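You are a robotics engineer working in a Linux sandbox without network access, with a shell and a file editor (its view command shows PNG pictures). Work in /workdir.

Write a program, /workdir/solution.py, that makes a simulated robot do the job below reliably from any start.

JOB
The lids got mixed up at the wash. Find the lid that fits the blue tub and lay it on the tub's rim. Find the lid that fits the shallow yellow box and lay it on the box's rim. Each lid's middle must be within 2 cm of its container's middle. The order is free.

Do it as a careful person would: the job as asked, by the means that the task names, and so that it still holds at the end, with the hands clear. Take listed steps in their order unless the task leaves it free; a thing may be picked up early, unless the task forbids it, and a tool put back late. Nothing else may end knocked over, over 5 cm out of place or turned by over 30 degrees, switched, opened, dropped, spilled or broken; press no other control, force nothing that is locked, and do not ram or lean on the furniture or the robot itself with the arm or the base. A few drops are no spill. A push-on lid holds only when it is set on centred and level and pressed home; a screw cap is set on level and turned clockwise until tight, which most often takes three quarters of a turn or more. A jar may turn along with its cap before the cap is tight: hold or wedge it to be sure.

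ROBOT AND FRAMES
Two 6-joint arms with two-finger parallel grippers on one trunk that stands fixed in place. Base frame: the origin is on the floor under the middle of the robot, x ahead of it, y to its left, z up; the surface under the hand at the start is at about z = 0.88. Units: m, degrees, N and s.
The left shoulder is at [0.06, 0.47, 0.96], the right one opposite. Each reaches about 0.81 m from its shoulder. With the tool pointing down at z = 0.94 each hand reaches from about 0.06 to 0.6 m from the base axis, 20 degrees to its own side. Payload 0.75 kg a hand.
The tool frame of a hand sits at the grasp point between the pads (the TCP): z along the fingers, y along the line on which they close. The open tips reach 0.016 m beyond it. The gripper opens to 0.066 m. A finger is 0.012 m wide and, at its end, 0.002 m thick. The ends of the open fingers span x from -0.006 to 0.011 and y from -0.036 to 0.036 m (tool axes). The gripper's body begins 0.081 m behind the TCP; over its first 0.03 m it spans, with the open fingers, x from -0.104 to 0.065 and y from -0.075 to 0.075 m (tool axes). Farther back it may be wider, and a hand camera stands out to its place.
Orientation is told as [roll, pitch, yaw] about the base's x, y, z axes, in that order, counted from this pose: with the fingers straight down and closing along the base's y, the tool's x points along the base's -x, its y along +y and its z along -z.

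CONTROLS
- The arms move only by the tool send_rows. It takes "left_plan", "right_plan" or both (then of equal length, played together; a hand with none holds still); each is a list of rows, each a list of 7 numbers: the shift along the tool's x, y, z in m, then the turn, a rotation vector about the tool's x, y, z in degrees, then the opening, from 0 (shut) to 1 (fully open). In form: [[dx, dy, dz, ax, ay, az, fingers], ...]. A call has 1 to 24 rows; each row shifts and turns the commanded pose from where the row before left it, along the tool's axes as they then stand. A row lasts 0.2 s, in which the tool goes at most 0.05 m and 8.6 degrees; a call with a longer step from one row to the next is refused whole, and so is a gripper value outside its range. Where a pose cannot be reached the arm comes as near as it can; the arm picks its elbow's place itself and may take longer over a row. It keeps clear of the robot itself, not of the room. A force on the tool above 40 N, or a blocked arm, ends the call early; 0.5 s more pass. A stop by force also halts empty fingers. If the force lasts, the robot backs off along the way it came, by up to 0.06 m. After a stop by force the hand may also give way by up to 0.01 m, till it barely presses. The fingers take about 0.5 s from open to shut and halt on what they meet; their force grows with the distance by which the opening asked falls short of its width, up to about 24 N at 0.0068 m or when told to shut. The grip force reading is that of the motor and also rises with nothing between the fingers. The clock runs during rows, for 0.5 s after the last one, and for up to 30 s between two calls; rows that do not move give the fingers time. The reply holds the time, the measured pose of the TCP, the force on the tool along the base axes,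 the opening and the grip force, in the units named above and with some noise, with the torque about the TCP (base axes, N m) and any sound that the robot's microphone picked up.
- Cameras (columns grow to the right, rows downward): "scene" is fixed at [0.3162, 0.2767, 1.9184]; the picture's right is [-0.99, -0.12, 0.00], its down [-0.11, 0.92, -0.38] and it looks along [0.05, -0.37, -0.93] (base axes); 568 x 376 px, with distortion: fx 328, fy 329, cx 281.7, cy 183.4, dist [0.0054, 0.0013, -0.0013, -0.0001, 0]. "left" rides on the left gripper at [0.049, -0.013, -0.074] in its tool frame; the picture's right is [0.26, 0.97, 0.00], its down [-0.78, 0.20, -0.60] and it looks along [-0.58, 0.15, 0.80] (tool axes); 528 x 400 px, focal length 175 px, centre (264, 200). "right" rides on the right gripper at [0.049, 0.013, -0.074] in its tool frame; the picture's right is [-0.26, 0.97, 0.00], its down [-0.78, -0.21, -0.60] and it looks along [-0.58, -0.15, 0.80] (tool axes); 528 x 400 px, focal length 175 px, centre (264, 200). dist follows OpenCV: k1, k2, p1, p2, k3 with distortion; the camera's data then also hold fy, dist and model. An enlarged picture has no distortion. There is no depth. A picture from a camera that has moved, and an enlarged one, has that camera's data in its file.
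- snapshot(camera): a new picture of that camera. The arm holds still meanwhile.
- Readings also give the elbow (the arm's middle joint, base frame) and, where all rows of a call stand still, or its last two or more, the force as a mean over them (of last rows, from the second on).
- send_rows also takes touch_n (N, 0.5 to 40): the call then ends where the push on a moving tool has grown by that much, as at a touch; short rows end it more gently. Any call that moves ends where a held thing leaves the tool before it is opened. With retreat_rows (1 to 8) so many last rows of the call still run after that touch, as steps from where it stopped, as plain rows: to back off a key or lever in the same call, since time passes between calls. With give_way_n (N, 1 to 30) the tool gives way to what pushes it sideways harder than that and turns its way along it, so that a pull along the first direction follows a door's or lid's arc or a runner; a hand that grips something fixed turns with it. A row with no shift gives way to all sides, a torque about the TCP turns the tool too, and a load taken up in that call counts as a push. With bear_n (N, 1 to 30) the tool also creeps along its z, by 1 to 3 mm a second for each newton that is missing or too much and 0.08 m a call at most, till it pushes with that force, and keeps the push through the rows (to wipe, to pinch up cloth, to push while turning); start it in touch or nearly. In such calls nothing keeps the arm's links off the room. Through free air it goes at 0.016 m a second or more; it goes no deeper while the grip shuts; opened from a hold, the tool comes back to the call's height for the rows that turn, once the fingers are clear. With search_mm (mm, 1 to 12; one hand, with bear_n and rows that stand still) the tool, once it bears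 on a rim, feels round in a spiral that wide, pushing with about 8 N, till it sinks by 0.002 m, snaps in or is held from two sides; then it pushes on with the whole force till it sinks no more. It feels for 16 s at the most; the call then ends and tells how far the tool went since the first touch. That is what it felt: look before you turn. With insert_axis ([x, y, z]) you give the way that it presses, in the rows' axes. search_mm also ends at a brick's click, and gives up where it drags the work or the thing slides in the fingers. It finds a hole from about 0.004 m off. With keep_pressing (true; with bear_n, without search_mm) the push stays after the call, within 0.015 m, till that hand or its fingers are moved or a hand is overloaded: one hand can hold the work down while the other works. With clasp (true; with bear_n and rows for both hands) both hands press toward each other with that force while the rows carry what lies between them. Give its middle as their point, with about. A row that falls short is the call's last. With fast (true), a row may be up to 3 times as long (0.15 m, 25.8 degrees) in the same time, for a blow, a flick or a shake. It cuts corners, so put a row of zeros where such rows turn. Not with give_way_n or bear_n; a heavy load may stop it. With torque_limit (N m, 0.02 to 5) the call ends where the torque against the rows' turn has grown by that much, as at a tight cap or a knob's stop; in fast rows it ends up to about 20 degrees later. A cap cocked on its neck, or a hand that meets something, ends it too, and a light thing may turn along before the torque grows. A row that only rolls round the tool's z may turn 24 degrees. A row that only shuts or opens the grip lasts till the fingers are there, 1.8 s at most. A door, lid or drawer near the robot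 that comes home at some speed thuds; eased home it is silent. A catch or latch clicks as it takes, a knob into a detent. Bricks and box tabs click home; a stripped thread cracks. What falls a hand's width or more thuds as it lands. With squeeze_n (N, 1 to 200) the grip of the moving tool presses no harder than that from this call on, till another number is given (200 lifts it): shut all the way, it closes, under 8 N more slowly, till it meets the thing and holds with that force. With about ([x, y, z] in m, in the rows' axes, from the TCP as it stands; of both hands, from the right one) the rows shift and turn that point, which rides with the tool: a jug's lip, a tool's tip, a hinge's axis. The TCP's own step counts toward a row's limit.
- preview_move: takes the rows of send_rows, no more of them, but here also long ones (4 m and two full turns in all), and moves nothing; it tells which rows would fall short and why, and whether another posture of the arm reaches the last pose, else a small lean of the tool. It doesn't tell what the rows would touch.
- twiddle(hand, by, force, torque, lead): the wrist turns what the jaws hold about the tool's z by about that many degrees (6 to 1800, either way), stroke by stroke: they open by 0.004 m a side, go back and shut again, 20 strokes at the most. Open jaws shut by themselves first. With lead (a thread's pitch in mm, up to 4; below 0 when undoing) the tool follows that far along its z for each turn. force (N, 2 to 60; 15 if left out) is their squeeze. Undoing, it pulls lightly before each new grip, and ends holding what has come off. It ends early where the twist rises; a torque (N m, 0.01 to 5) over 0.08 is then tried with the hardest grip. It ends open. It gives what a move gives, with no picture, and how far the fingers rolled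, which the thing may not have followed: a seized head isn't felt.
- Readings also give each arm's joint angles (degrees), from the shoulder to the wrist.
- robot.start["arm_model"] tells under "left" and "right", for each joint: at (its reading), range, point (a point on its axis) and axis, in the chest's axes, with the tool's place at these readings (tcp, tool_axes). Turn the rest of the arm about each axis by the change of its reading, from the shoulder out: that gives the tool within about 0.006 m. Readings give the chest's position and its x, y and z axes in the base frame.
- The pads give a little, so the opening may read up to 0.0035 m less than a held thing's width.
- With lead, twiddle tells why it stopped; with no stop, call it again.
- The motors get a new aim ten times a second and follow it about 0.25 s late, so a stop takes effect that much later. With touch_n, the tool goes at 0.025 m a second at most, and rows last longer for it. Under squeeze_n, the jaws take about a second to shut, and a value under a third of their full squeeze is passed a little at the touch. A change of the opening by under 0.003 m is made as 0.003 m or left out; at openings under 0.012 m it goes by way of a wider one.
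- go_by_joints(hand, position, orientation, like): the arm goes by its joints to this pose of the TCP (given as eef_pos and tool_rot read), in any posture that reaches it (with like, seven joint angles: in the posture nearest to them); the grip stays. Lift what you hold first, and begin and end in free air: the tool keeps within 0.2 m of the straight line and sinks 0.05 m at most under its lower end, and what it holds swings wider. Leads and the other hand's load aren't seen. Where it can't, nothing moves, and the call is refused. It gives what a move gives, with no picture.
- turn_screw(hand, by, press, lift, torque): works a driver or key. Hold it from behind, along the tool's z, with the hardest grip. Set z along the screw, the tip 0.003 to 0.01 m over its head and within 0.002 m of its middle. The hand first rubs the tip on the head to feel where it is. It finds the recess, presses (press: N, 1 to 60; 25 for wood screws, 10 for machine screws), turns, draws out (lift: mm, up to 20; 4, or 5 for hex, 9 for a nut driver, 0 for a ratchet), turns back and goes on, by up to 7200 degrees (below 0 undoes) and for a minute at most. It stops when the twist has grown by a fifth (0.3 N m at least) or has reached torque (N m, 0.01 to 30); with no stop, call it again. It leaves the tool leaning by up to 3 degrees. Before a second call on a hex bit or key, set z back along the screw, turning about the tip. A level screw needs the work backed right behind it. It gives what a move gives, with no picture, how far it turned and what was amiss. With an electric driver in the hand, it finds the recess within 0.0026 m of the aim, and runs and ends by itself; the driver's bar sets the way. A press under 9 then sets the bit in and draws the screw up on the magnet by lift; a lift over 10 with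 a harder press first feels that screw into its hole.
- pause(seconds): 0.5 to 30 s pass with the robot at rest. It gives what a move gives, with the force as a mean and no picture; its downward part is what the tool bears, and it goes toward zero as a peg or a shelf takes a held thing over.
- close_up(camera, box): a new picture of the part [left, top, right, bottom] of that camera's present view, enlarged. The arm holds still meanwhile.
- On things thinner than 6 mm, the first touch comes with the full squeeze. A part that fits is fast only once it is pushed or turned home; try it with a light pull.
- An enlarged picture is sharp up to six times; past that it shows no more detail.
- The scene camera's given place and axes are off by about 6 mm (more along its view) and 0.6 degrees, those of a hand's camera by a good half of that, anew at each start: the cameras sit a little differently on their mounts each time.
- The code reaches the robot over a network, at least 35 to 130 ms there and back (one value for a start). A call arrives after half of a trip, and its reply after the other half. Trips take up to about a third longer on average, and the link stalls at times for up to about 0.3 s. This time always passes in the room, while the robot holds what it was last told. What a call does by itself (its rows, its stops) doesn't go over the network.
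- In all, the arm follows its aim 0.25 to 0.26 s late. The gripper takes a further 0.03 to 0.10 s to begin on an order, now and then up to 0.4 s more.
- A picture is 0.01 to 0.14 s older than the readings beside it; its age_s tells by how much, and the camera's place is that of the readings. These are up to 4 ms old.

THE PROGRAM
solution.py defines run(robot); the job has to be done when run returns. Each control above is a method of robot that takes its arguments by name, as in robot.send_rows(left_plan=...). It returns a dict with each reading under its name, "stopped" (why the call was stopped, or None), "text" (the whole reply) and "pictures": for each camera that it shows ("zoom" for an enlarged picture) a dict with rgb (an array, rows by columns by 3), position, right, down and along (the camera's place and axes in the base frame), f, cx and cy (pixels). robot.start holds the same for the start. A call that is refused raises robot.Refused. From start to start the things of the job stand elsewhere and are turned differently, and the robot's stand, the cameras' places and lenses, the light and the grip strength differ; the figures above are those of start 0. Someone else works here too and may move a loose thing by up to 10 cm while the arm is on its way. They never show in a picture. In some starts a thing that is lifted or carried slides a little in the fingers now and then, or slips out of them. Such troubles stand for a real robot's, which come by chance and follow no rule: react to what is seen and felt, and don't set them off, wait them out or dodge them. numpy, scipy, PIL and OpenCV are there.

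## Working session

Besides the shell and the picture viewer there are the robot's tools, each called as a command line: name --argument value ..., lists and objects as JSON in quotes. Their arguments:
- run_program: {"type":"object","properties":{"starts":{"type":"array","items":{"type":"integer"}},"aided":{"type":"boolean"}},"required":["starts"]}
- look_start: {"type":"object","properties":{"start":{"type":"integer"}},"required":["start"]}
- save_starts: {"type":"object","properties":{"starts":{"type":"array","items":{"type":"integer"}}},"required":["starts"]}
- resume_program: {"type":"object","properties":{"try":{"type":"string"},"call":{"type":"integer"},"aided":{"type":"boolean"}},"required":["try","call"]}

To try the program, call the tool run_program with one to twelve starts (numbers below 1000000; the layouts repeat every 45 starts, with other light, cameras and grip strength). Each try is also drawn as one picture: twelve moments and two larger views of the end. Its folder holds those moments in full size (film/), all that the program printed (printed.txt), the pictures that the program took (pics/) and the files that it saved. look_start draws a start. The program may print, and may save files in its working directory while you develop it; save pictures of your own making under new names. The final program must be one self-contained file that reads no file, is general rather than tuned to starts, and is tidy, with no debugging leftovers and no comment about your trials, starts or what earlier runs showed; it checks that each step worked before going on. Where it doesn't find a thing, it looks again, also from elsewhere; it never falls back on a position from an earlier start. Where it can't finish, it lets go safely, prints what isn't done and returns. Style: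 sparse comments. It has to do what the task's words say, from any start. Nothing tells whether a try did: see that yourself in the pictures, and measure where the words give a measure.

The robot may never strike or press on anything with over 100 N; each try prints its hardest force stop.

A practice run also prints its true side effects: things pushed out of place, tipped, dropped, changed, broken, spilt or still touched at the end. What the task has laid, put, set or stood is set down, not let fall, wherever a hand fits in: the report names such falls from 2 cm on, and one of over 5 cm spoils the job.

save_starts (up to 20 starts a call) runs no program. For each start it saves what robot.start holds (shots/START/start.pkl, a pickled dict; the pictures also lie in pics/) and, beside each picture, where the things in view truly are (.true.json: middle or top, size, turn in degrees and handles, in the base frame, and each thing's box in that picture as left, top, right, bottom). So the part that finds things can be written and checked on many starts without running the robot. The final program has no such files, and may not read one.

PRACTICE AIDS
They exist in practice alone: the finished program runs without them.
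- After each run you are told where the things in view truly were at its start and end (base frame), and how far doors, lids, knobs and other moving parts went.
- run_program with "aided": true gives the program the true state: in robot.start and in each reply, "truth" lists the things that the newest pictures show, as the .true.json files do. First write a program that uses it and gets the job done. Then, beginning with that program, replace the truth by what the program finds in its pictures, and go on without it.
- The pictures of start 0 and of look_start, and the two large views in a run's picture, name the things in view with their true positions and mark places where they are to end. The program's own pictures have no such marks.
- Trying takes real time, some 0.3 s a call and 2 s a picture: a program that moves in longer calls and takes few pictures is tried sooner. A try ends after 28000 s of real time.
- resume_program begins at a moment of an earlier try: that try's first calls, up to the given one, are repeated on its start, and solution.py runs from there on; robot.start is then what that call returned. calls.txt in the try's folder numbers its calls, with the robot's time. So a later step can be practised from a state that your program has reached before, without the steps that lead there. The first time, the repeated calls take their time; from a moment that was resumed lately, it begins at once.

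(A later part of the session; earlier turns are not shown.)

```bash
cd /workdir/dev; cat d_see.py
```

```text
# Corners round one finger in the tool frame, with y counted from its pad.
FINGER = np.array([(-0.008, -0.002, 0.02), (-0.008, 0.005, 0.02), (0.013, -0.002, 0.02), (0.013, 0.005, 0.02),
                   (0.022, 0.035, -0.03), (0.022, 0.07, -0.05), (-0.03, 0.07, -0.075), (-0.03, -0.002, -0.075)])


def colour_cast(rgb):
    """Channel gains that make the greyish parts of a picture grey, and the level at which it burns out."""
    pixels = rgb[::4, ::4].reshape(-1, 3) + 1
    white = max(225, np.percentile(pixels.min(axis=1), 99))
    pixels = pixels[(pixels.max(axis=1) < white - 10) & (pixels.max(axis=1) > 70)]
    gains = np.ones(3)
    for limit in (1.6, 1.35, 1.25):
        grey = pixels[(pixels * gains).max(axis=1) < limit * (pixels * gains).min(axis=1)]
        if len(grey) > 300:
            gains = np.median(grey[:, 1:2] / grey, axis=0)
    return gains, white


class View:
    """A picture with its camera."""

    def __init__(self, picture, cast=None):
        axes = np.stack([picture['right'], picture['down'], picture['along']], axis=1)
        self.pose = Pose(np.array(picture['position'], float), Rotation.from_matrix(axes).as_matrix())
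        self.focal = np.array([picture['f'], picture.get('fy', picture['f'])])
        self.centre = np.array([picture['cx'], picture['cy']])
        self.dist = picture.get('dist', np.zeros(5))
        rgb = np.asarray(picture['rgb'], np.float32)
        self.size = np.array(rgb.shape[1::-1])
        self.cast = gains, white = cast or colour_cast(rgb)
        unburnt = np.clip((white - 5 - rgb) / 35, 0, 1)
        self.rgb = (rgb * (1 + unburnt * (gains - 1))).astype(np.float32)
        self.free = np.pad(np.ones(self.size[::-1] - 4, np.uint8), 2)

    def project(self, points):
        local = (points - self.pose.p) @ self.pose.R
        x, y = np.moveaxis(local[..., :2] / np.maximum(local[..., 2:], 1e-3), -1, 0)
        k1, k2, p1, p2, k3 = self.dist
        r = np.minimum(x * x + y * y, 2)
        gain = 1 + r * (k1 + r * (k2 + r * k3)) + 2 * (p1 * y + p2 * x)
        return np.stack([x * gain + p2 * r, y * gain + p1 * r], axis=-1) * self.focal + self.centre - 0.5

    def shows(self, pixels):
        column, row = np.moveaxis(np.clip(pixels + 0.5, 0, self.size - 1).astype(int), -1, 0)
        return self.free[row, column] > 0

    def hide_fingers(self, tool, width):
        for sign in (-1, 1):
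            corners = self.project(tool.apply((FINGER + [0, width / 2, 0]) * [1, sign, 1]))
            cv2.fillConvexPoly(self.free, cv2.convexHull(corners.astype(np.int32)), 0)


def sample(image, pixels):
    return cv2.remap(image, pixels.astype(np.float32), None, cv2.INTER_LINEAR, borderMode=cv2.BORDER_REPLICATE)


def tint(rgb, colour):
    """How clearly pixels have the colour, from 0 to 1."""
    r, g, b = np.moveaxis(rgb, -1, 0)
    excess = 0.96 * b - np.maximum(r, g) + 2 if colour == 'blue' else g - b - 1.2 * np.abs(r - g)
    return np.clip((excess - 7) / (0.12 * rgb.max(axis=-1) + 3), 0, 1)


def outline(thing, inset=0.0, depth=0.0, count=120):
    """Points round a level rectangle in the thing's frame, and the outward direction at each."""
    points, outward = [], []
    for side in range(4):
        R = rot_z(90 * side)
        along = np.linspace(-1, 1, count) * (thing.half(side + 1) - inset - 0.007)
        points.append(R[:, 0] * (thing.half(side) - inset) + np.outer(along, R[:, 1]) - UP * depth)
        outward.append(np.tile(R[:, 0], (count, 1)))
    return np.concatenate(points), np.concatenate(outward)


def sighted_through(thing, points, eye):
    """Whether the lines from points to an eye, all in the thing's frame, cross its top."""
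    share = points[:, 2] / (points[:, 2] - eye[2] + 1e-9)
    crossing = points + share[:, None] * (eye - points)
    return (share > -0.05) & (share < 1) & np.all(np.abs(crossing[:, :2]) < [thing.half(0), thing.half(1)], axis=1)


def visible_edges(thing, pose, view, cover):
    """The thing's edges that face the camera and are not hidden under cover."""
    eye = pose.inverse().apply(view.pose.p)
    parts = [outline(thing)]
    points, outward = outline(thing, depth=thing.height)
    facing = np.sum((eye - points) * outward, axis=1) > 0
    parts.append((points[facing], outward[facing]))
    if thing.hollow:
        parts.append(outline(thing, WALL))
        points, outward = outline(thing, WALL, thing.height - WALL)
        open_to_view = sighted_through(thing, points, eye)
        parts.append((points[open_to_view], outward[open_to_view]))
    points, outward = (np.concatenate(part) for part in zip(*parts))
    pixels = view.project(pose.apply(points))
    keep = view.shows(pixels)
    if cover:
        to_cover = cover.pose.inverse()
        keep &= ~sighted_through(cover, (to_cover @ pose).apply(points), to_cover.apply(view.pose.p))
    spacing = np.linalg.norm(np.diff(pixels, axis=0, append=pixels[-1:]), axis=1)
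    run = np.cumsum(keep * ndimage.median_filter(spacing, 3))
    picked = np.unique(np.searchsorted(run, np.linspace(0, run[-1], 240)[1:-1]))
    return points[picked], outward[picked]


def edge_steps(view, thing, pose, points, outward, span):
    """Search across each edge point for sharp steps with the thing's colour on their inner side.

    Returns the search directions, the steps' offsets and weights, and the colour just inside each point.
    """
    pixels = view.project(pose.apply(points))
    tangents = view.project(pose.apply(points + 0.001 * np.cross(UP, outward))) - pixels
    tangents /= np.linalg.norm(tangents, axis=1, keepdims=True) + 1e-9
    normals = tangents[:, ::-1] * [1, -1]

    def inside(others):
        return np.sum((pixels - view.project(pose.apply(others))) * normals, axis=1)

    normals *= np.sign(inside(points * [0.5, 0.5, 0]))[:, None]
    offsets = np.arange(-span - 45, span + 6)
    lines = pixels[:, None] + normals[:, None] * offsets[:, None]
    rgb = np.mean([sample(view.rgb, lines + tangents[:, None] * k) for k in (-3, -1.5, 0, 1.5, 3)], axis=0)
    slope = ndimage.gaussian_filter1d(rgb, 0.7, axis=1, order=1)
    sharp = np.linalg.norm(slope - ndimage.median_filter(slope, (1, 13, 1)), axis=2)
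    strength = np.clip((sharp - 1.5) / (sharp + 3), 0, 1)
    glare = 0.6 * np.clip((rgb.min(axis=2) - view.cast[1] + 35) / 15, 0, 1)
    colour = np.roll(ndimage.maximum_filter1d(np.maximum(tint(rgb, thing.colour), glare), 3, axis=1), 3, axis=1)
    before, after = np.roll(sharp, 1, axis=1), np.roll(sharp, -1, axis=1)
    weights = strength * (0.1 + 0.9 * colour) * (sharp > before) * (sharp >= after)
    if not thing.hollow:
        # A lid's top is plain: steps with further steps inside them belong to something else.
        top = points * [1, 1, 0]
        clutter = np.cumsum(np.maximum(strength - 0.25, 0), axis=1)
        backs = np.clip(inside(top), 0, 15) + 4, np.clip(inside(top - 0.04 * outward), 4, 45)
        columns = [np.maximum(np.arange(len(offsets)) - back.astype(int)[:, None], 0) for back in backs]
        near, far = (np.take_along_axis(clutter, at, 1) for at in columns)
        weights *= 0.2 + 0.8 * np.exp(-1.5 * np.maximum(near - far, 0))
    weights *= (np.abs(offsets) <= span) & view.shows(lines)
    peaks = offsets + 0.5 * (before - after) / np.minimum(before + after - 2 * sharp, -1e-6)
    best = np.argsort(-weights, axis=1)[:, :4 + span // 15]
    return normals, np.take_along_axis(peaks, best, 1), np.take_along_axis(weights, best, 1), colour[:, span + 45]


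@dataclass
class Fit:
    """score is about the share of the outline that lies on edges; support leaves out where it seems hidden."""
    u: np.ndarray
    pose: Pose
    score: float
    support: float

    @property
    def good(self):
        return self.score > 0.17 and self.support > 0.42

    @property
    def sure(self):
        return self.good and self.score > 0.3


@dataclass
class Leeway:
    """How a pose may be off: standard deviations of shifts, and of turns about a pivot."""
    pivot: np.ndarray
    shifts: np.ndarray
    degrees: tuple

    def moved(self, pose, u):
        R = turn(np.radians(self.degrees) * u[3:])
        return Pose(self.pivot + R @ (pose.p - self.pivot) + u[:3] @ self.shifts, R @ pose.R)


def match(view, thing, guess, leeway, cover, base, blurs, span=None):
    """Distinct fits near guess moved by base, best first, from random draws of edge steps."""
    noise = 2.5
    pose = leeway.moved(guess, base)
    points, outward = visible_edges(thing, pose, view, cover)
    if len(points) < 20:
        return []
    nudged = [leeway.moved(guess, base + 0.01 * axis) for axis in np.eye(6)]
    pixels = view.project(pose.apply(points))
    rates = np.stack([view.project(other.apply(points)) - pixels for other in nudged], axis=2) / 0.01
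    span = span or int(np.clip(2.5 * np.percentile(np.linalg.norm(rates, axis=2), 80), 8, 110))
    normals, peaks, weights, colour = edge_steps(view, thing, pose, points, outward, span)
    rates = np.einsum('ni,nik->nk', normals, rates)
    likely = np.exp(-0.5 * peaks ** 2 / (2 * np.sum(rates ** 2, axis=1, keepdims=True) + 4))
    chances = (likely * weights ** 2).ravel() + 1e-12
    drawn = np.random.default_rng(0).choice(len(chances), (60 + 8 * span, 6), p=chances / chances.sum())
    rows = rates[drawn // peaks.shape[1]]
    trials = rows.transpose(0, 2, 1) @ np.linalg.solve(rows @ rows.transpose(0, 2, 1) + 2 * np.eye(6),
                                                       peaks.ravel()[drawn][..., None])
    trials = base + np.vstack([np.zeros(6), trials[..., 0]])
    for blur in blurs:
        misses = (peaks - ((trials - base) @ rates.T)[..., None]).astype(np.float32)
        pulls = weights * np.exp(-0.5 * np.minimum((misses / blur) ** 2, 50))
        nearest = pulls.argmax(axis=2)[..., None]
        miss, pull = (np.take_along_axis(values, nearest, 2)[..., 0] for values in (misses, pulls))
        weighted = pull[:, None] * rates.T / noise ** 2
        information = weighted @ rates + np.eye(6)
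        trials = trials + np.linalg.solve(information, weighted @ miss[..., None] - trials[..., None])[..., 0]
    scores = pull.sum(axis=1) / (len(points) + 20) - 0.007 * np.sum(trials ** 2, axis=1)
    fits = []
    for k in np.argsort(-scores)[:100]:
        if all(np.abs(rates @ (trials[k] - other.u)).mean() > 2.5 for other in fits):
            support = pull[k].sum() / (0.1 + 0.9 * colour).sum()
            fits.append(Fit(trials[k], leeway.moved(guess, trials[k]), scores[k], support))
    return fits


def fit(view, thing, guess, leeway, cover=None):
    """The pose near a guess at which the thing's edges best match the picture."""
    fits = match(view, thing, guess, leeway, cover, np.zeros(6), (6, 4, 3, 3))
    for count, span, blurs in (8, 20, (4, 3, 2, 2)), (4, 10, (2, 1.5, 1.5)), (3, 6, (1.5, 1.2, 1, 1)):
        fits = [new for old in fits[:count] for new in match(view, thing, guess, leeway, cover, old.u, blurs, span)[:1]]
        fits.sort(key=lambda result: -result.score)
    return fits[0] if fits else Fit(np.zeros(6), guess, 0, 0)


def sight_leeway(view, pose, across, height, tilt, yaw):
    """Leeway of a pose seen from above, where a change of height runs along the line of sight."""
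    sight = view.pose.p - pose.p
    return Leeway(pose.p, np.array([[across, 0, 0], [0, across, 0], sight / sight[2] * height]), (tilt, tilt, yaw))


def sightings(view, thing, count=3):
    """Rough level poses of the best rectangles of the thing's colour and size anywhere within reach."""
    cell = 0.003
    grid = np.stack(np.meshgrid(np.arange(0.12, 0.9, cell), np.arange(-0.8, 0.8, cell), 0), axis=-1)[:, :, 0]
    radius = int(thing.length / cell * 0.65)
    around = np.stack(np.meshgrid(*[np.arange(-radius, radius + 1) * cell] * 2, 0), axis=-1)[:, :, 0]
    best = np.zeros(grid.shape[:2] + (3,))
    for z in TABLE + np.array([0.01, 0.07, 0.13, 0.19]):
        pixels = view.project(grid + UP * z)
        rgb = cv2.GaussianBlur(sample(view.rgb, pixels), (0, 0), 0.8)
        colour = (tint(rgb, thing.colour) * view.shows(pixels)).astype(np.float32)
        # Slopes are squared as complex numbers, so that opposite ones add up and crossing ones cancel.
        slopes = np.sum((np.gradient(rgb, axis=1) + 1j * np.gradient(rgb, axis=0)) ** 2, axis=2)
        slopes *= cv2.dilate(colour, np.ones((3, 3))) / (np.abs(slopes) + 150)
        for yaw in range(0, 180, 6):
            beyond = np.abs(around @ rot_z(yaw))[..., :2] - [thing.half(0), thing.half(1)]
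            border = np.exp(-0.5 * (beyond.max(axis=2) / 0.004) ** 2)
            border *= np.sign(beyond[..., 0] - beyond[..., 1]) / border.sum()
            body = (beyond.max(axis=2) < 0) * 1.0
            edges = cv2.filter2D((slopes * np.exp(-2j * np.radians(yaw))).real.astype(np.float32), -1, border)
            score = edges * np.sqrt(np.maximum(cv2.filter2D(colour, -1, body / body.sum()), 0))
            better = score > best[..., 0]
            best[better] = np.stack(np.broadcast_arrays(score[better], z, yaw), axis=1)
    poses = []
    while len(poses) < count and best[..., 0].max() > 0.08:
        at = np.unravel_index(best[..., 0].argmax(), grid.shape[:2])
        pose = Pose(grid[at] + UP * best[at][1], rot_z(best[at][2]))
        poses.append(pose)
        for z in np.unique(best[..., 1]):
            spot = pose.p + (view.pose.p - pose.p) * (z - pose.p[2]) / (view.pose.p[2] - pose.p[2])
            best[(best[..., 1] == z) & (np.linalg.norm((grid - spot)[..., :2], axis=2) < 0.5 * thing.width), 0] = 0
    return poses


def seen_grip(view, lid, pose, grip):
    """The grip moved to where the upper finger shows on the top of the held lid."""
    steps = np.linspace(-0.04, 0.04, 81)
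    along, across = np.meshgrid(steps, steps)
    shifts = along[..., None] * grip.R[:, 2] + across[..., None] * grip.R[:, 0]
    points = (grip.apply([0, 0, TIP]) + shifts) * [1, 1, 0]
    on_lid = np.all(np.abs(points[..., :2]) < [lid.half(0) - 0.002, lid.half(1) - 0.002], axis=2)
    rgb = sample(view.rgb, view.project(pose.apply(points)))
    contrast = np.linalg.norm(rgb - np.median(rgb[on_lid], axis=0), axis=2) * (1 - 0.8 * tint(rgb, lid.colour))
    covered = np.clip(contrast / np.percentile(contrast[on_lid], 99) * 6 - 2, -1, 1) * on_lid
    wedge = (along < 0) & (np.abs(across) < 0.005 - 0.3 * along)
    overlap = cv2.filter2D(covered, -1, wedge * 1.0, borderType=cv2.BORDER_CONSTANT)
    best = np.unravel_index(overlap.argmax(), overlap.shape)
    return grip + shifts[best] if overlap[best] > 30 and np.linalg.norm(shifts[best]) < 0.022 else grip


def share_in_view(view, thing, pose):
    """How much of the outline is in the picture with room to spare, with weight on the worst side."""
    sides = view.shows(view.project(pose.apply(outline(thing, -0.012, count=12)[0]))).reshape(4, -1).mean(axis=1)
    return (sides.mean() + sides.min()) / 2


def merit(view, thing, result):
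    """A fit's score, less for a thing that is partly out of view or whose colour goes on beyond its outline."""
    band = np.zeros_like(view.free)
    for inset, value in (-0.022, 1), (-0.004, 0):
        corners = np.concatenate([outline(thing, inset, depth, 2)[0] for depth in (0, thing.depth)])
        pixels = view.project(result.pose.apply(corners)).round().astype(np.int32)
        cv2.fillConvexPoly(band, cv2.convexHull(pixels), value)
    colours = tint(view.rgb[band * view.free > 0], thing.colour)
    return result.score * (1 - colours.sum() / (len(colours) + 1)) ** 2 * share_in_view(view, thing, result.pose)


class Scene:
    """The fixed camera."""

    def __init__(self, robot):
        self.robot = robot
        self.shift = np.zeros(3)
        self.whole = None

    def view(self, picture, cast=None):
        return View({**picture, 'position': picture['position'] + self.shift}, cast)

    def overview(self):
        self.whole = self.view(self.robot.snapshot(camera='scene')['pictures']['scene'])
        return self.whole

    def zoom(self, thing, pose):
        pixels = self.whole.project(pose.apply(outline(thing, -0.06, count=2)[0]))
        box = np.clip([pixels.min(axis=0), pixels.max(axis=0)], 0, self.whole.size).astype(int)
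        if np.min(box[1] - box[0]) < 25:
            return self.overview()
        reply = self.robot.close_up(camera='scene', box=box.ravel().tolist())
        return self.view(reply['pictures']['zoom'], self.whole.cast)

    def locate(self, thing, guess, *spreads, cover=None):
        view = self.zoom(thing, guess)
        return fit(view, thing, guess, sight_leeway(view, guess, *spreads), cover)

    def along_sight(self, pose, rise):
        sight = self.whole.pose.p - pose.p
        return pose + sight / sight[2] * rise
```

```bash
cd /workdir/dev; cat e_job.py
```

```text
ROUNDS = 4
CONVINCING = 0.24
CENTRED = 0.007
TOLERANCE = 0.016


class Job:
    def __init__(self, robot):
        self.robot = robot
        self.mishaps = (Trouble, robot.Refused)
        readings = dict(robot.start)
        self.arms = [Arm(robot, side, readings) for side in ('left', 'right')]
        self.scene = Scene(robot)
        containers = [Thing('blue tub', 'blue', 0.14, 0.1, 0.056, True),
                      Thing('yellow box', 'yellow', 0.22, 0.15, 0.031, True)]
        self.pairs = [(container, lid_for(container)) for container in containers]
        self.laid = set()

    @property
    def things(self):
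        return [thing for pair in self.pairs for thing in pair if thing.pose]

    @property
    def height(self):
        """The height for carrying."""
        return max([thing.pose.p[2] for thing in self.things], default=TABLE + 0.08) + CARRY_RISE

    def hand_view(self, arm):
        view = View(self.robot.snapshot(camera=arm.side)['pictures'][arm.side])
        view.hide_fingers(arm.pose, arm.width)
        return view

    def looks(self, thing):
        """Further and further looks for a colour and size: how far each is trusted, and its (picture, place) pairs."""
        yield 1.0, ((self.scene.zoom(thing, spot), spot) for spot in sightings(self.scene.overview(), thing))
        for y, arm in itertools.product((0.2, 0.4, 0), self.arms):
            arm.swing_to(watch_pose(arm, np.array([0.44, -arm.sign * y, TABLE])), 1)
            view = self.hand_view(arm)
            arm.park()
            yield 0.8, ((view, spot) for spot in sightings(view, thing))

    def search(self, container, lid):
        """Find the two separate things that best fit the shapes of a container and its lid."""
        def apart(a, b):
            level = self.scene.along_sight(a.pose, b.pose.p[2] - a.pose.p[2])
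            return level.gap(b.pose)[0] > 0.75 * container.width

        fits, best = {container: [], lid: []}, None
        for trust, places in self.looks(container):
            for view, spot in places:
                for thing, quarter in itertools.product(fits, (0, 90)):
                    result = fit(view, thing, slewed(spot, quarter), sight_leeway(view, spot, 0.018, 0.06, 0, 6))
                    if result.good and result.pose.p[2] > TABLE - 0.035:
                        fits[thing].append(replace(result, score=trust * merit(view, thing, result)))
            choices = [pair for pair in itertools.product(*fits.values()) if apart(*pair)]
            best = max(choices, key=lambda pair: pair[0].score + pair[1].score, default=None)
            if best and min(result.score for result in best) > CONVINCING:
                break
        if not best:
            raise Trouble(f'the {container.name} and its lid are not both in sight')
        for thing, result in zip(fits, best):
            closer = self.scene.locate(thing, result.pose, 0.02, 0.03, 0, 4)
            thing.pose = closer.pose if closer.sure else result.pose
        if not container.raised:
            self.ground(container)
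        for thing in fits:
            thing.stand = thing.pose + -UP * thing.depth if thing.raised else None

    def ground(self, container):
        """Put a container on the table. The first time, part of its miss is laid to the camera's height."""
        if not self.scene.shift.any():
            self.scene.shift = UP * 0.6 * (TABLE + container.height - container.pose.p[2])
            for thing in self.things:
                thing.pose += self.scene.shift
        container.pose = self.scene.along_sight(container.pose, TABLE + container.height - container.pose.p[2])

    def lookout(self, arm, bend, thing, start, pitches=(0,)):
        """A pose near start and as high from which the hand's camera sees the thing well."""
        view = self.hand_view(arm)
        across = rot_z(heading(start.R[:, 2]))[:, 1]
        options = []
        for pitch, x, y in itertools.product(pitches, *[np.linspace(-0.12, 0.12, 13)] * 2):
            pose = Pose(start.p + [x, y, 0], turn(np.radians(pitch) * across) @ start.R)
            share = share_in_view(view, thing, arm.pose @ pose.inverse() @ thing.pose)
            options.append((share - 0.004 * pitch - 2 * np.hypot(x, y), pose))
        for _, pose in sorted(options, key=lambda option: -option[0]):
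            if arm.path_slack([pose, start], bend) > 2:
                return pose
        return start

    def hand_fit(self, arm, thing, shift, degrees, behind):
        leeway = Leeway(arm.pose.apply([0, 0, -behind]), np.eye(3) * shift, (degrees,) * 3)
        return fit(self.hand_view(arm), thing, arm.pose @ arm.tool.inverse() @ thing.pose, leeway)

    def survey(self, arm, thing, shift, degrees, behind=0.0):
        """The tool's pose as the hand's camera tells it from a thing, or None."""
        result = self.hand_fit(arm, thing, shift, degrees, behind)
        return thing.pose @ result.pose.inverse() @ arm.pose if result.sure else None

    def place_tool(self, arm, thing, shift, degrees):
        tool = self.survey(arm, thing, shift, degrees, arm.hand)
        if not tool:
            raise Trouble(f'the {thing.name} is not where it was seen')
        arm.tool = tool

    def approach(self, arm, bend, thing, start, pitches=(0,)):
        """Swing over a thing, place the tool by it, and go to start."""
        arm.swing_to(self.lookout(arm, bend, thing, start, pitches), bend)
        self.place_tool(arm, thing, 0.02, 3)
        arm.move(start)

    def let_go(self, arm, opening=1.0):
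        """Opening lowers the under finger, and the lid's edge with it."""
        arm.set_jaws(opening, 5)
        arm.move(backed_off(arm.tool), 0.01)
        arm.move(carried(arm.tool, self.height))

    def take(self, grasp, lid):
        arm, take = grasp.arm, take_pose(lid, grasp.grip)
        ready = backed_off(take)
        self.approach(arm, grasp.bend, lid, aloft(ready, self.height), (0, 10, 20, 30))
        arm.reach(ready + UP * SURVEY_RISE)
        self.place_tool(arm, lid, 0.005, 1.5)
        arm.reach(ready)
        try:
            for _ in range(3):
                arm.reach(take, 0.01)
                arm.set_jaws(0.25, 4)
                arm.set_jaws(0)
                if FLANGE + 0.001 < arm.width < LID_THICKNESS + 0.004:
                    return
                # The pads have caught the thin flange or nothing, so the tool is further back than it seemed.
                arm.set_jaws(1, 5)
                arm.tool = backed_off(arm.tool, 0.012)
            raise Trouble(f'the pinch does not catch the {lid.name}')
        except self.mishaps:
            self.let_go(arm)
            raise

    def check_hold(self, grasp, lid, across, height, degrees):
        """Place the tool and its grip by the scene camera's view of the held lid, if there is such a view."""
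        arm = grasp.arm
        if arm.width < FLANGE / 2:
            raise Trouble(f'the {lid.name} has slipped out')
        guess = arm.tool @ grasp.grip.inverse()
        view = self.scene.zoom(lid, guess)
        result = fit(view, lid, guess, sight_leeway(view, arm.tool, across, height, degrees, 2 * degrees))
        if result.good:
            grasp.grip = seen_grip(view, lid, result.pose, grasp.grip)
            arm.tool = result.pose @ grasp.grip
        return result.good

    def seen_past(self, container, lid, pose, across=0.001):
        """The container as the scene camera sees it near its place, past its lid at pose."""
        return self.scene.locate(container, container.pose, across, 0, 0, 1, cover=replace(lid, pose=pose))

    def aim(self, grasp, container, lid):
        """Place the held lid and the container relative to each other."""
        arm = grasp.arm
        above = carried(lay_pose(container, lid, grasp.grip, grasp.side, grasp.end) @ grasp.grip, self.height)
        lookout = self.lookout(arm, grasp.bend, container, above)
        arm.move(above)
        arm.move(lookout)
        seen = self.check_hold(grasp, lid, 0.02, 0.02, 4)
        held = arm.tool @ grasp.grip.inverse()
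        if seen and self.seen_past(container, lid, held).good:
            return
        tool = self.survey(arm, container, 0.02, 3)
        if not tool or seen and tool.gap(arm.tool)[0] > 0.03:
            raise Trouble(f'the {container.name} is not where it was seen')
        if seen:
            container.pose = (arm.tool @ tool.inverse() @ container.pose).levelled()
            closer = self.seen_past(container, lid, held, 0.006)
            container.pose = closer.pose if closer.sure else container.pose
        else:
            arm.tool = tool

    def gauge(self, grasp, container):
        """Correct the held lid's height over the container from the side. From above it shows only as size."""
        arm = grasp.arm
        tool = self.survey(arm, container, (0.003, 0.003, 0.008), 1.5)
        if tool:
            seen, believed = ((pose @ grasp.grip.inverse()).p[2] for pose in (tool, arm.tool))
            arm.tool = self.scene.along_sight(arm.tool, np.clip(seen - believed, -0.025, 0.025))

    def hover(self, grasp, lid, pose, rise):
        """Bring the held lid to a height over a pose, and give where it has got to as seen from there."""
        arm, goal = grasp.arm, pose + UP * rise
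        arm.move(goal @ grasp.grip, 0.002 + 0.4 * rise)
        self.check_hold(grasp, lid, 0.008 if rise > 0.02 else 0.005, 0, 1.5)
        return goal.inverse() @ arm.tool @ grasp.grip.inverse()

    def lower(self, grasp, lid, pose, onto=None):
        """Bring the held lid down to just above a pose; pressing on would shove what it is laid on."""
        grasp.arm.move(carried(pose @ grasp.grip, self.height))
        self.hover(grasp, lid, pose, 0.045)
        if onto:
            self.gauge(grasp, onto)
        self.hover(grasp, lid, pose, 0.022)
        for _ in range(4):
            self.hover(grasp, lid, pose, 0.011)
            off = self.hover(grasp, lid, pose, 0.005)
            along, aside, _ = off.p @ rot_z(90 * grasp.side)
            if abs(along) < 0.006 and abs(aside) < 0.003 and abs(off.yaw) < 2.5:
                break
        if np.linalg.norm(off.p) > 0.012 or max(off.tilt, abs(off.yaw)) > 8:
            raise Trouble(f'the {lid.name} does not get to its place')

    def bring(self, container, lid):
        """Carry a lid to its container's rim, or else back to where it was."""
        others = [thing for thing in self.things if thing not in (container, lid)]
        grasp = plan_grasp(self.arms, lid, container, others, self.height)
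        if not grasp:
            raise Trouble(f'no hand can take the {lid.name} to the rim')
        arm = grasp.arm
        self.take(grasp, lid)
        take, error, home = arm.tool, arm.error, arm.tool @ grasp.grip.inverse()
        try:
            arm.move(take + UP * 0.035, 0.012)
            arm.move(carried(take, self.height))
            self.aim(grasp, container, lid)
            laid = lay_pose(container, lid, grasp.grip, grasp.side, grasp.end)
            self.lower(grasp, lid, laid, container)
            if not (self.seen_past(container, lid, laid).good or self.survey(arm, container, 0.004, 1.5)):
                raise Trouble(f'the {container.name} is no longer under its lid')
        except self.mishaps:
            with suppress(*self.mishaps):
                arm.move(carried(arm.tool, self.height))
                if arm.width > FLANGE / 2:
                    arm.error = error
                    self.lower(grasp, lid, home)
            self.let_go(arm)
            raise
        lid.pose = resting(laid, container)
        self.laid.add(lid)
        self.let_go(arm, 0.55 if laid.tilt < 5 else 1)

    def push(self, container, lid):
        """Push the lid's most overhanging edge home with shut fingers."""
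        offset = container.pose.inverse().apply(lid.pose.p)[:2]
        side = int(np.argmax([*offset, *-offset]))
        outward = container.pose.R @ rot_z(90 * side)[:, 0]

        def way_left():
            return (lid.pose.p - container.pose.p) @ outward

        edge = lid.pose.at_height(container.pose.p[2] + 0.002).p + outward * lid.half(side)
        push = plan_push(self.arms, edge + outward * PUSH_GAP, edge - outward * way_left(), self.things)
        if not push:
            raise Trouble(f'no hand can push the {lid.name} further')
        arm = push.arm
        self.approach(arm, push.bend, lid, push.above)
        arm.set_jaws(0)
        try:
            arm.reach(push.start, 0.02)
            stroke = PUSH_GAP + way_left() - 0.01
            for _ in range(4):
                arm.move(arm.tool + -outward * stroke, 0.005)
                guess = lid.pose + -outward * min(stroke, way_left())
                result = self.scene.locate(lid, guess, 0.012, 0.002, 2, 7)
                lid.pose = resting(result.pose if result.good else guess, container)
                if not result.good or way_left() < 0.002:
                    break
                stroke = way_left()
        finally:
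            arm.move(arm.tool + (outward + UP) * 0.015, 0.008)
            arm.move(push.above)

    def withdraw(self):
        for arm in self.arms:
            if not arm.parked:
                if arm.tool.p[2] < self.height + SWING_RISE - 0.01:
                    with suppress(*self.mishaps):
                        arm.move(arm.tool.at_height(self.height + SWING_RISE))
                arm.park()
                arm.set_jaws(1)

    def follow(self, container, lid):
        """Little of a covered container shows, so it takes clear signs to believe that it has moved."""
        view = self.scene.zoom(container, container.pose)
        stayed, moved = (fit(view, container, container.pose, sight_leeway(view, container.pose, *spreads), lid)
                         for spreads in ((0.002, 0, 0, 1), (0.015, 0, 0, 5)))
        if moved.score > max(0.4, stayed.score + 0.2) and moved.pose.gap(container.pose)[0] > 0.013:
            container.pose = moved.pose

    def likeliest(self, rivals):
        """Of things that may be at one place, the one that a hand's camera sees there, if any."""
        place = rivals[0].pose.p
        arm = min(self.arms, key=lambda arm: arm.sign * place[1])
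        arm.swing_to(watch_pose(arm, place), 1)
        fits = {thing: self.hand_fit(arm, thing, 0.02, 3, arm.hand) for thing in rivals}
        arm.park()
        best = max(fits, key=lambda thing: fits[thing].score)
        return best if fits[best].sure else None

    def miss(self, container, lid):
        """Measure a laid lid afresh, flat or with a corner dipped in, and tell how far it is off centre."""
        self.withdraw()
        guess = resting(lid.pose, container)
        view = self.scene.zoom(lid, guess)
        flat = fit(view, lid, guess, sight_leeway(view, guess, 0.012, 0.002, 3.5, 7))
        bare = fit(view, container, guess, sight_leeway(view, guess, 0.012, 0.005, 0, 7))
        dips = (tipped(guess, corner, np.zeros(3), 22) for corner in (55, 125, 235, 305))
        dipped = max((fit(view, lid, dip, sight_leeway(view, guess, 0.012, 0.005, 7, 5)) for dip in dips),
                     key=lambda result: result.score)
        if flat.good and flat.score > bare.score:
            rivals = [replace(lid, pose=flat.pose.levelled())]
        else:
            rivals = [container, replace(lid, pose=guess)]
        # From above, a tilt hardly shows.
        if dipped.sure and dipped.pose.tilt > TIPPED and dipped.score > flat.score + 0.08:
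            rivals.append(replace(lid, pose=dipped.pose))
        found = len(rivals) > 1 and self.likeliest(rivals) or rivals[0]
        if found is container:
            self.laid.discard(lid)
            raise Trouble(f'the {lid.name} is not seen on the rim')
        lid.pose = found.pose
        self.follow(container, lid)
        return np.linalg.norm((lid.pose.p - container.pose.p)[:2])

    def attempt(self, container, lid):
        self.withdraw()
        if lid not in self.laid:
            self.search(container, lid)
            for other in self.pairs:
                if not other[0].pose:
                    with suppress(Trouble):
                        self.search(*other)
            self.bring(container, lid)
        for _ in range(4):
            miss = self.miss(container, lid)
            if lid.pose.tilt > TIPPED:
                self.bring(container, lid)
            elif miss > CENTRED:
                self.push(container, lid)
            else:
                break

    def unfinished(self):
        left = []
        for container, lid in self.pairs:
            with suppress(*self.mishaps):
                if lid in self.laid and self.miss(container, lid) < TOLERANCE and lid.pose.tilt < TIPPED:
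                    continue
            left.append((container, lid))
        return left


def run(robot):
    job = Job(robot)
    left = job.pairs
    for _ in range(ROUNDS):
        for container, lid in left:
            try:
                job.attempt(container, lid)
            except job.mishaps as mishap:
                print(f'{container.name}: {mishap}')
        left = job.unfinished()
        if not left:
            break
    with suppress(*job.mishaps):
        job.withdraw()
    for container, _ in left:
        print(f'Not done: the lid does not lie centred on the {container.name}.')
```

```bash
cd /workdir/runs; ls -d 036*; cat ../dev/sum.sh; cat ../dev/lg.sh; for d in 036*; do echo == $d; ls $d; ls -la $d/solution.py; cmp $d/solution.py ../solution.py && echo same; done; ls -la ../solution.py ../dev/?_*.py
```

```text
036_start32
036_start33
036_start34
036_start40
#!/bin/bash
cd /workdir/runs; for r in $@; do echo -n "${r:4}: "; ../dev/lg.sh $r | awk '/lower.*ch/ {last=$0} / miss lid/ { if(last!=""){ split(last,a,"rel"); split($0,b,"rel"); match(last,/lid[by]/); printf "%s%s ->%s | ", substr(last,RSTART+3,1), a[2], b[2]; last=""} } /shut.*push/ {n++} /PRINT|NOTE/ {m=m" "substr($0,1,50)} END {print "pushes",n,m}'; done
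#!/bin/bash
# compact log view: lg.sh run [grep-pattern]
sed 's/ c \[[^]]*\]//g; s/  */ /g; s/\. / /g; s/\.\]/]/g; s/moved/m/; s/check_hold/ch/; s/\[ /[/g' /workdir/runs/$1/log.txt | grep -E "${2:-.}" | cut -c1-150
== 036_start32
calls.txt
film
film.png
log.pkl
log.txt
pics
printed.txt
solution.py
-rw-r--r-- 1 agent agent 58027 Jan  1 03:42 036_start32/solution.py
036_start32/solution.py ../solution.py differ: byte 11604, line 298
== 036_start33
calls.txt
film
film.png
log.pkl
log.txt
pics
printed.txt
solution.py
-rw-r--r-- 1 agent agent 58027 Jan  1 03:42 036_start33/solution.py
036_start33/solution.py ../solution.py differ: byte 11604, line 298
== 036_start34
calls.txt
film
film.png
log.pkl
log.txt
pics
printed.txt
solution.py
-rw-r--r-- 1 agent agent 58027 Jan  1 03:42 036_start34/solution.py
036_start34/solution.py ../solution.py differ: byte 11604, line 298
== 036_start40
calls.txt
film
film.png
log.pkl
log.txt
pics
printed.txt
solution.py
-rw-r--r-- 1 agent agent 58027 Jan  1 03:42 036_start40/solution.py
036_start40/solution.py ../solution.py differ: byte 11604, line 298
-rw-r--r-- 1 agent agent  3496 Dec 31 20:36 ../dev/a_base.py
-rw-r--r-- 1 agent agent  7567 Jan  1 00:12 ../dev/b_arm.py
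-rw-r--r-- 1 agent agent  8935 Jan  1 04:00 ../dev/c_plan.py
-rw-r--r-- 1 agent agent 16686 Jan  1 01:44 ../dev/d_see.py
-rw-r--r-- 1 agent agent 17341 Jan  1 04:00 ../dev/e_job.py
-rw-r--r-- 1 agent agent   441 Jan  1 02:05 ../dev/y_data.py
-rw-r--r-- 1 agent agent  1097 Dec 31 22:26 ../dev/y_dbg.py
-rw-r--r-- 1 agent agent  1999 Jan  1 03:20 ../dev/y_fault.py
-rw-r--r-- 1 agent agent  4451 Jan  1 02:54 ../dev/z_log.py
-rw-r--r-- 1 agent agent 58476 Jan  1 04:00 ../solution.py
```

```bash
cd /workdir/dev; cat z_log.py; cat y_fault.py
```

```text
# ---- development logging (not part of the final program) ----
import pickle, builtins, traceback, sys
_f = open('log.txt', 'w')
def plog(*a): builtins.print(*a, file=_f, flush=True)
np.set_printoptions(precision=1, suppress=True, linewidth=160)
LOG = []; TRUTH = {}; STATE = {}
TN = {'blue tub': 'blue tub', 'lid of the blue tub': 'blue tub lid', 'yellow box': 'yellow food box', 'lid of the yellow box': 'yellow food box lid'}
def _stack(n=2):
    return '/'.join(f.name for f in traceback.extract_stack()[:-n] if f.name in dir(Job) and not f.name.startswith('_'))
def _tp(n):
    x = TRUTH.get(TN[n])
    return x and Pose(np.array([*x['centre'][:2], x['centre'][2] + x['size'][2] / 2]), rot_z(x['yaw'] + (90 if 'yellow' in n else 0)))
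def _rel(col):
    c, l = [_tp(n) for n in TN if col in n]
    if not c or not l: return ''
    d = c.inverse() @ l; x = TRUTH[[v for v in TN.values() if col in v][1]]
    return 'rel %s y%.0f t%s c %s' % ((d.p * 1000).round(), (d.yaw + 90) % 180 - 90, x.get('tilt'), (c.p * 1000).round())
class Spy:
    def __init__(s, robot): s._r = robot; s.start = robot.start; s.Refused = robot.Refused; s._see(robot.start)
    def _see(s, rep):
        for x in rep.get('truth') or []:
            o = TRUTH.get(x['name'])
            if o is not None and 'pen' not in x['name'] and 'tub lid' not in x['name'] and 'box lid' not in x['name'] and np.linalg.norm(np.subtract(o['centre'], x['centre'])) > 0.006: plog('CHANGED', x['name'], o['centre'], x['centre'], STATE.get('t'))
            TRUTH[x['name']] = x
        STATE.update({k: v for k, v in rep.items() if k == 't' or k.startswith(('left_', 'right_'))})
    def __getattr__(s, n):
        def call(**k):
            try: rep = getattr(s._r, n)(**k)
            except s._r.Refused as e:
                plog('REFUSED', n, _stack(), str(e)[:300]); raise
            s._see(rep)
            if rep.get('stopped') or any('out of reach' in key for key in rep): plog('NOTE', _stack(), rep.get('stopped'), [(a, str(b)[:80]) for a, b in rep.items() if 'reach' in a], STATE.get('t'))
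            for key, v in rep.items():
                if 'sound' in key or 'hear' in key: plog('SOUND', _stack(), v)
            if n in ('snapshot', 'close_up'):
                pic = dict(list(rep['pictures'].values())[0]); pic['rgb'] = cv2.imencode('.png', pic['rgb'])[1]
                LOG.append(dict(tag=_stack(), pic=pic, truth=dict(TRUTH), rd=dict(STATE), fits=[]))
            return rep
        return call
_fit = fit
def fit(view, thing, guess, leeway, cover=None):
    r = _fit(view, thing, guess, leeway, cover); T = _tp(thing.name)
    LOG[-1]['fits'].append(dict(name=thing.name, guess=(guess.p, guess.R), pose=(r.pose.p, r.pose.R), score=r.score, support=r.support, leeway=(leeway.pivot, leeway.shifts, leeway.degrees), cam=view.pose.p, cast=view.cast, believed=thing.pose and (thing.pose.p, thing.pose.R)))
    if 'search' not in _stack(1): plog('  #%d %s %s s%.2f u%.2f%s  moved %s %.1f' % (len(LOG) - 1, _stack(1).replace('attempt/','').replace('bring/','').replace('hover/','').replace('/survey/hand_fit','/sv'), thing.name[:3] + thing.colour[0], r.score, r.support, '' if r.good else ' BAD', (r.pose.p - guess.p) * 1000, guess.gap(r.pose)[1]),
         '' if T is None else 'err %s' % ((r.pose.p - T.p) * 1000).round(), _rel(thing.colour) if 'check_hold' in _stack(1) or 'miss' in _stack(1) or 'push' in _stack(1) else '')
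    return r
_sg = seen_grip
def seen_grip(view, lid, pose, grip):
    g = _sg(view, lid, pose, grip); plog('     grip', 'NONE' if g is grip else ((g.p - grip.p) @ grip.R * 1000)[[2, 0]]); return g
_hv = Job.hover
def hover(self, grasp, lid, pose, rise):
    o = _hv(self, grasp, lid, pose, rise)
    if rise < 0.01: plog('     off', (o.p @ rot_z(90 * grasp.side)) * 1000, 'y%.1f t%.1f' % (o.yaw, o.tilt))
    return o
Job.hover = hover
_jaws = Arm.set_jaws
def set_jaws(self, opening, rows=1):
    _jaws(self, opening, rows)
    if opening == 0: plog('  shut', _stack(), self.side, 'w', self.width, 'E', self.error.p * 1000, '%.1f' % np.degrees(np.linalg.norm(turn_vector(self.error.R))), 't', STATE['t'])
Arm.set_jaws = set_jaws
_run = run
def print(*a): plog('PRINT', *a); builtins.print(*a)
def run(robot):
    try: _run(Spy(robot))
    except BaseException:
        plog(traceback.format_exc()); raise
    finally:
        plog('END', STATE.get('t'), _rel('blue'), '|', _rel('yellow'))
        pickle.dump(LOG, open('log.pkl', 'wb'))

# ---- fault injection ----
MODE={}
def _once(k):
    if MODE.get(k,0)>0: MODE[k]-=1; plog('FAULT',k); return True
_aim=Job.aim
def aim(self,grasp,container,lid):
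    _aim(self,grasp,container,lid)
    if _once('aim'+lid.colour): raise Trouble('injected at aim')
Job.aim=aim
_lower=Job.lower
def lower(self,grasp,lid,pose,onto=None):
    if onto and _once('side'+lid.colour):
        pose=pose+pose.R@rot_z(90*grasp.side)@np.array([0,MODE['by'],0])+UP*MODE.get('up',0)
    _lower(self,grasp,lid,pose,onto)
    if _once('low'+lid.colour): raise Trouble('injected after lowering')
Job.lower=lower
_sight=sightings
def sightings(view,thing,count=3):
    return [] if MODE.get('blind') and view.size[0]==568 else _sight(view,thing,count)
_search=Job.search
def search(self,container,lid):
    _search(self,container,lid)
    for t in (container,lid):
        if self.pairs[0][0].pose and  t.name in MODE.get('shift',{}) and (t.colour=='blue' or self.laid):
            t.pose=t.pose+np.array(MODE['shift'].pop(t.name)); plog('FAULT shift',t.name)
Job.search=search
_fit2=fit
def fit(view,thing,guess,leeway,cover=None):
    r=_fit2(view,thing,guess,leeway,cover)
    return replace(r,score=0) if MODE.get('nolid') and _stack(1).endswith('miss') else r
_sip=Job.seen_past
def seen_past(self,container,lid,pose,across=0.001):
    r=_sip(self,container,lid,pose,across)
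    return replace(r,score=0) if MODE.get('noplace') and across==0.001 else r
Job.seen_past=seen_past
_ch=Job.check_hold
def check_hold(self,*a):
    return False if MODE.get('nohold') else _ch(self,*a)
Job.check_hold=check_hold
_run3=run
def run(robot):
    y=[x for x in robot.start['truth'] if x['name']=='blue tub'][0]['yaw']
    MODE.update(dict(MODES).get(round(y),{})); plog('MODE',MODE)
    _run3(robot)
S=dict(sideblue=1,sideyellow=1)
MODES=[(-168,dict(S,by=.007,up=.01)),(-160,dict(S,by=-.008,up=.005)),(-5,dict(S,by=-.011,up=.012)),(-111,dict(S,by=.011,up=.012)),(-57,dict(S,by=.012,up=.005)),(80,dict(S,by=-.012,up=.014))]
```

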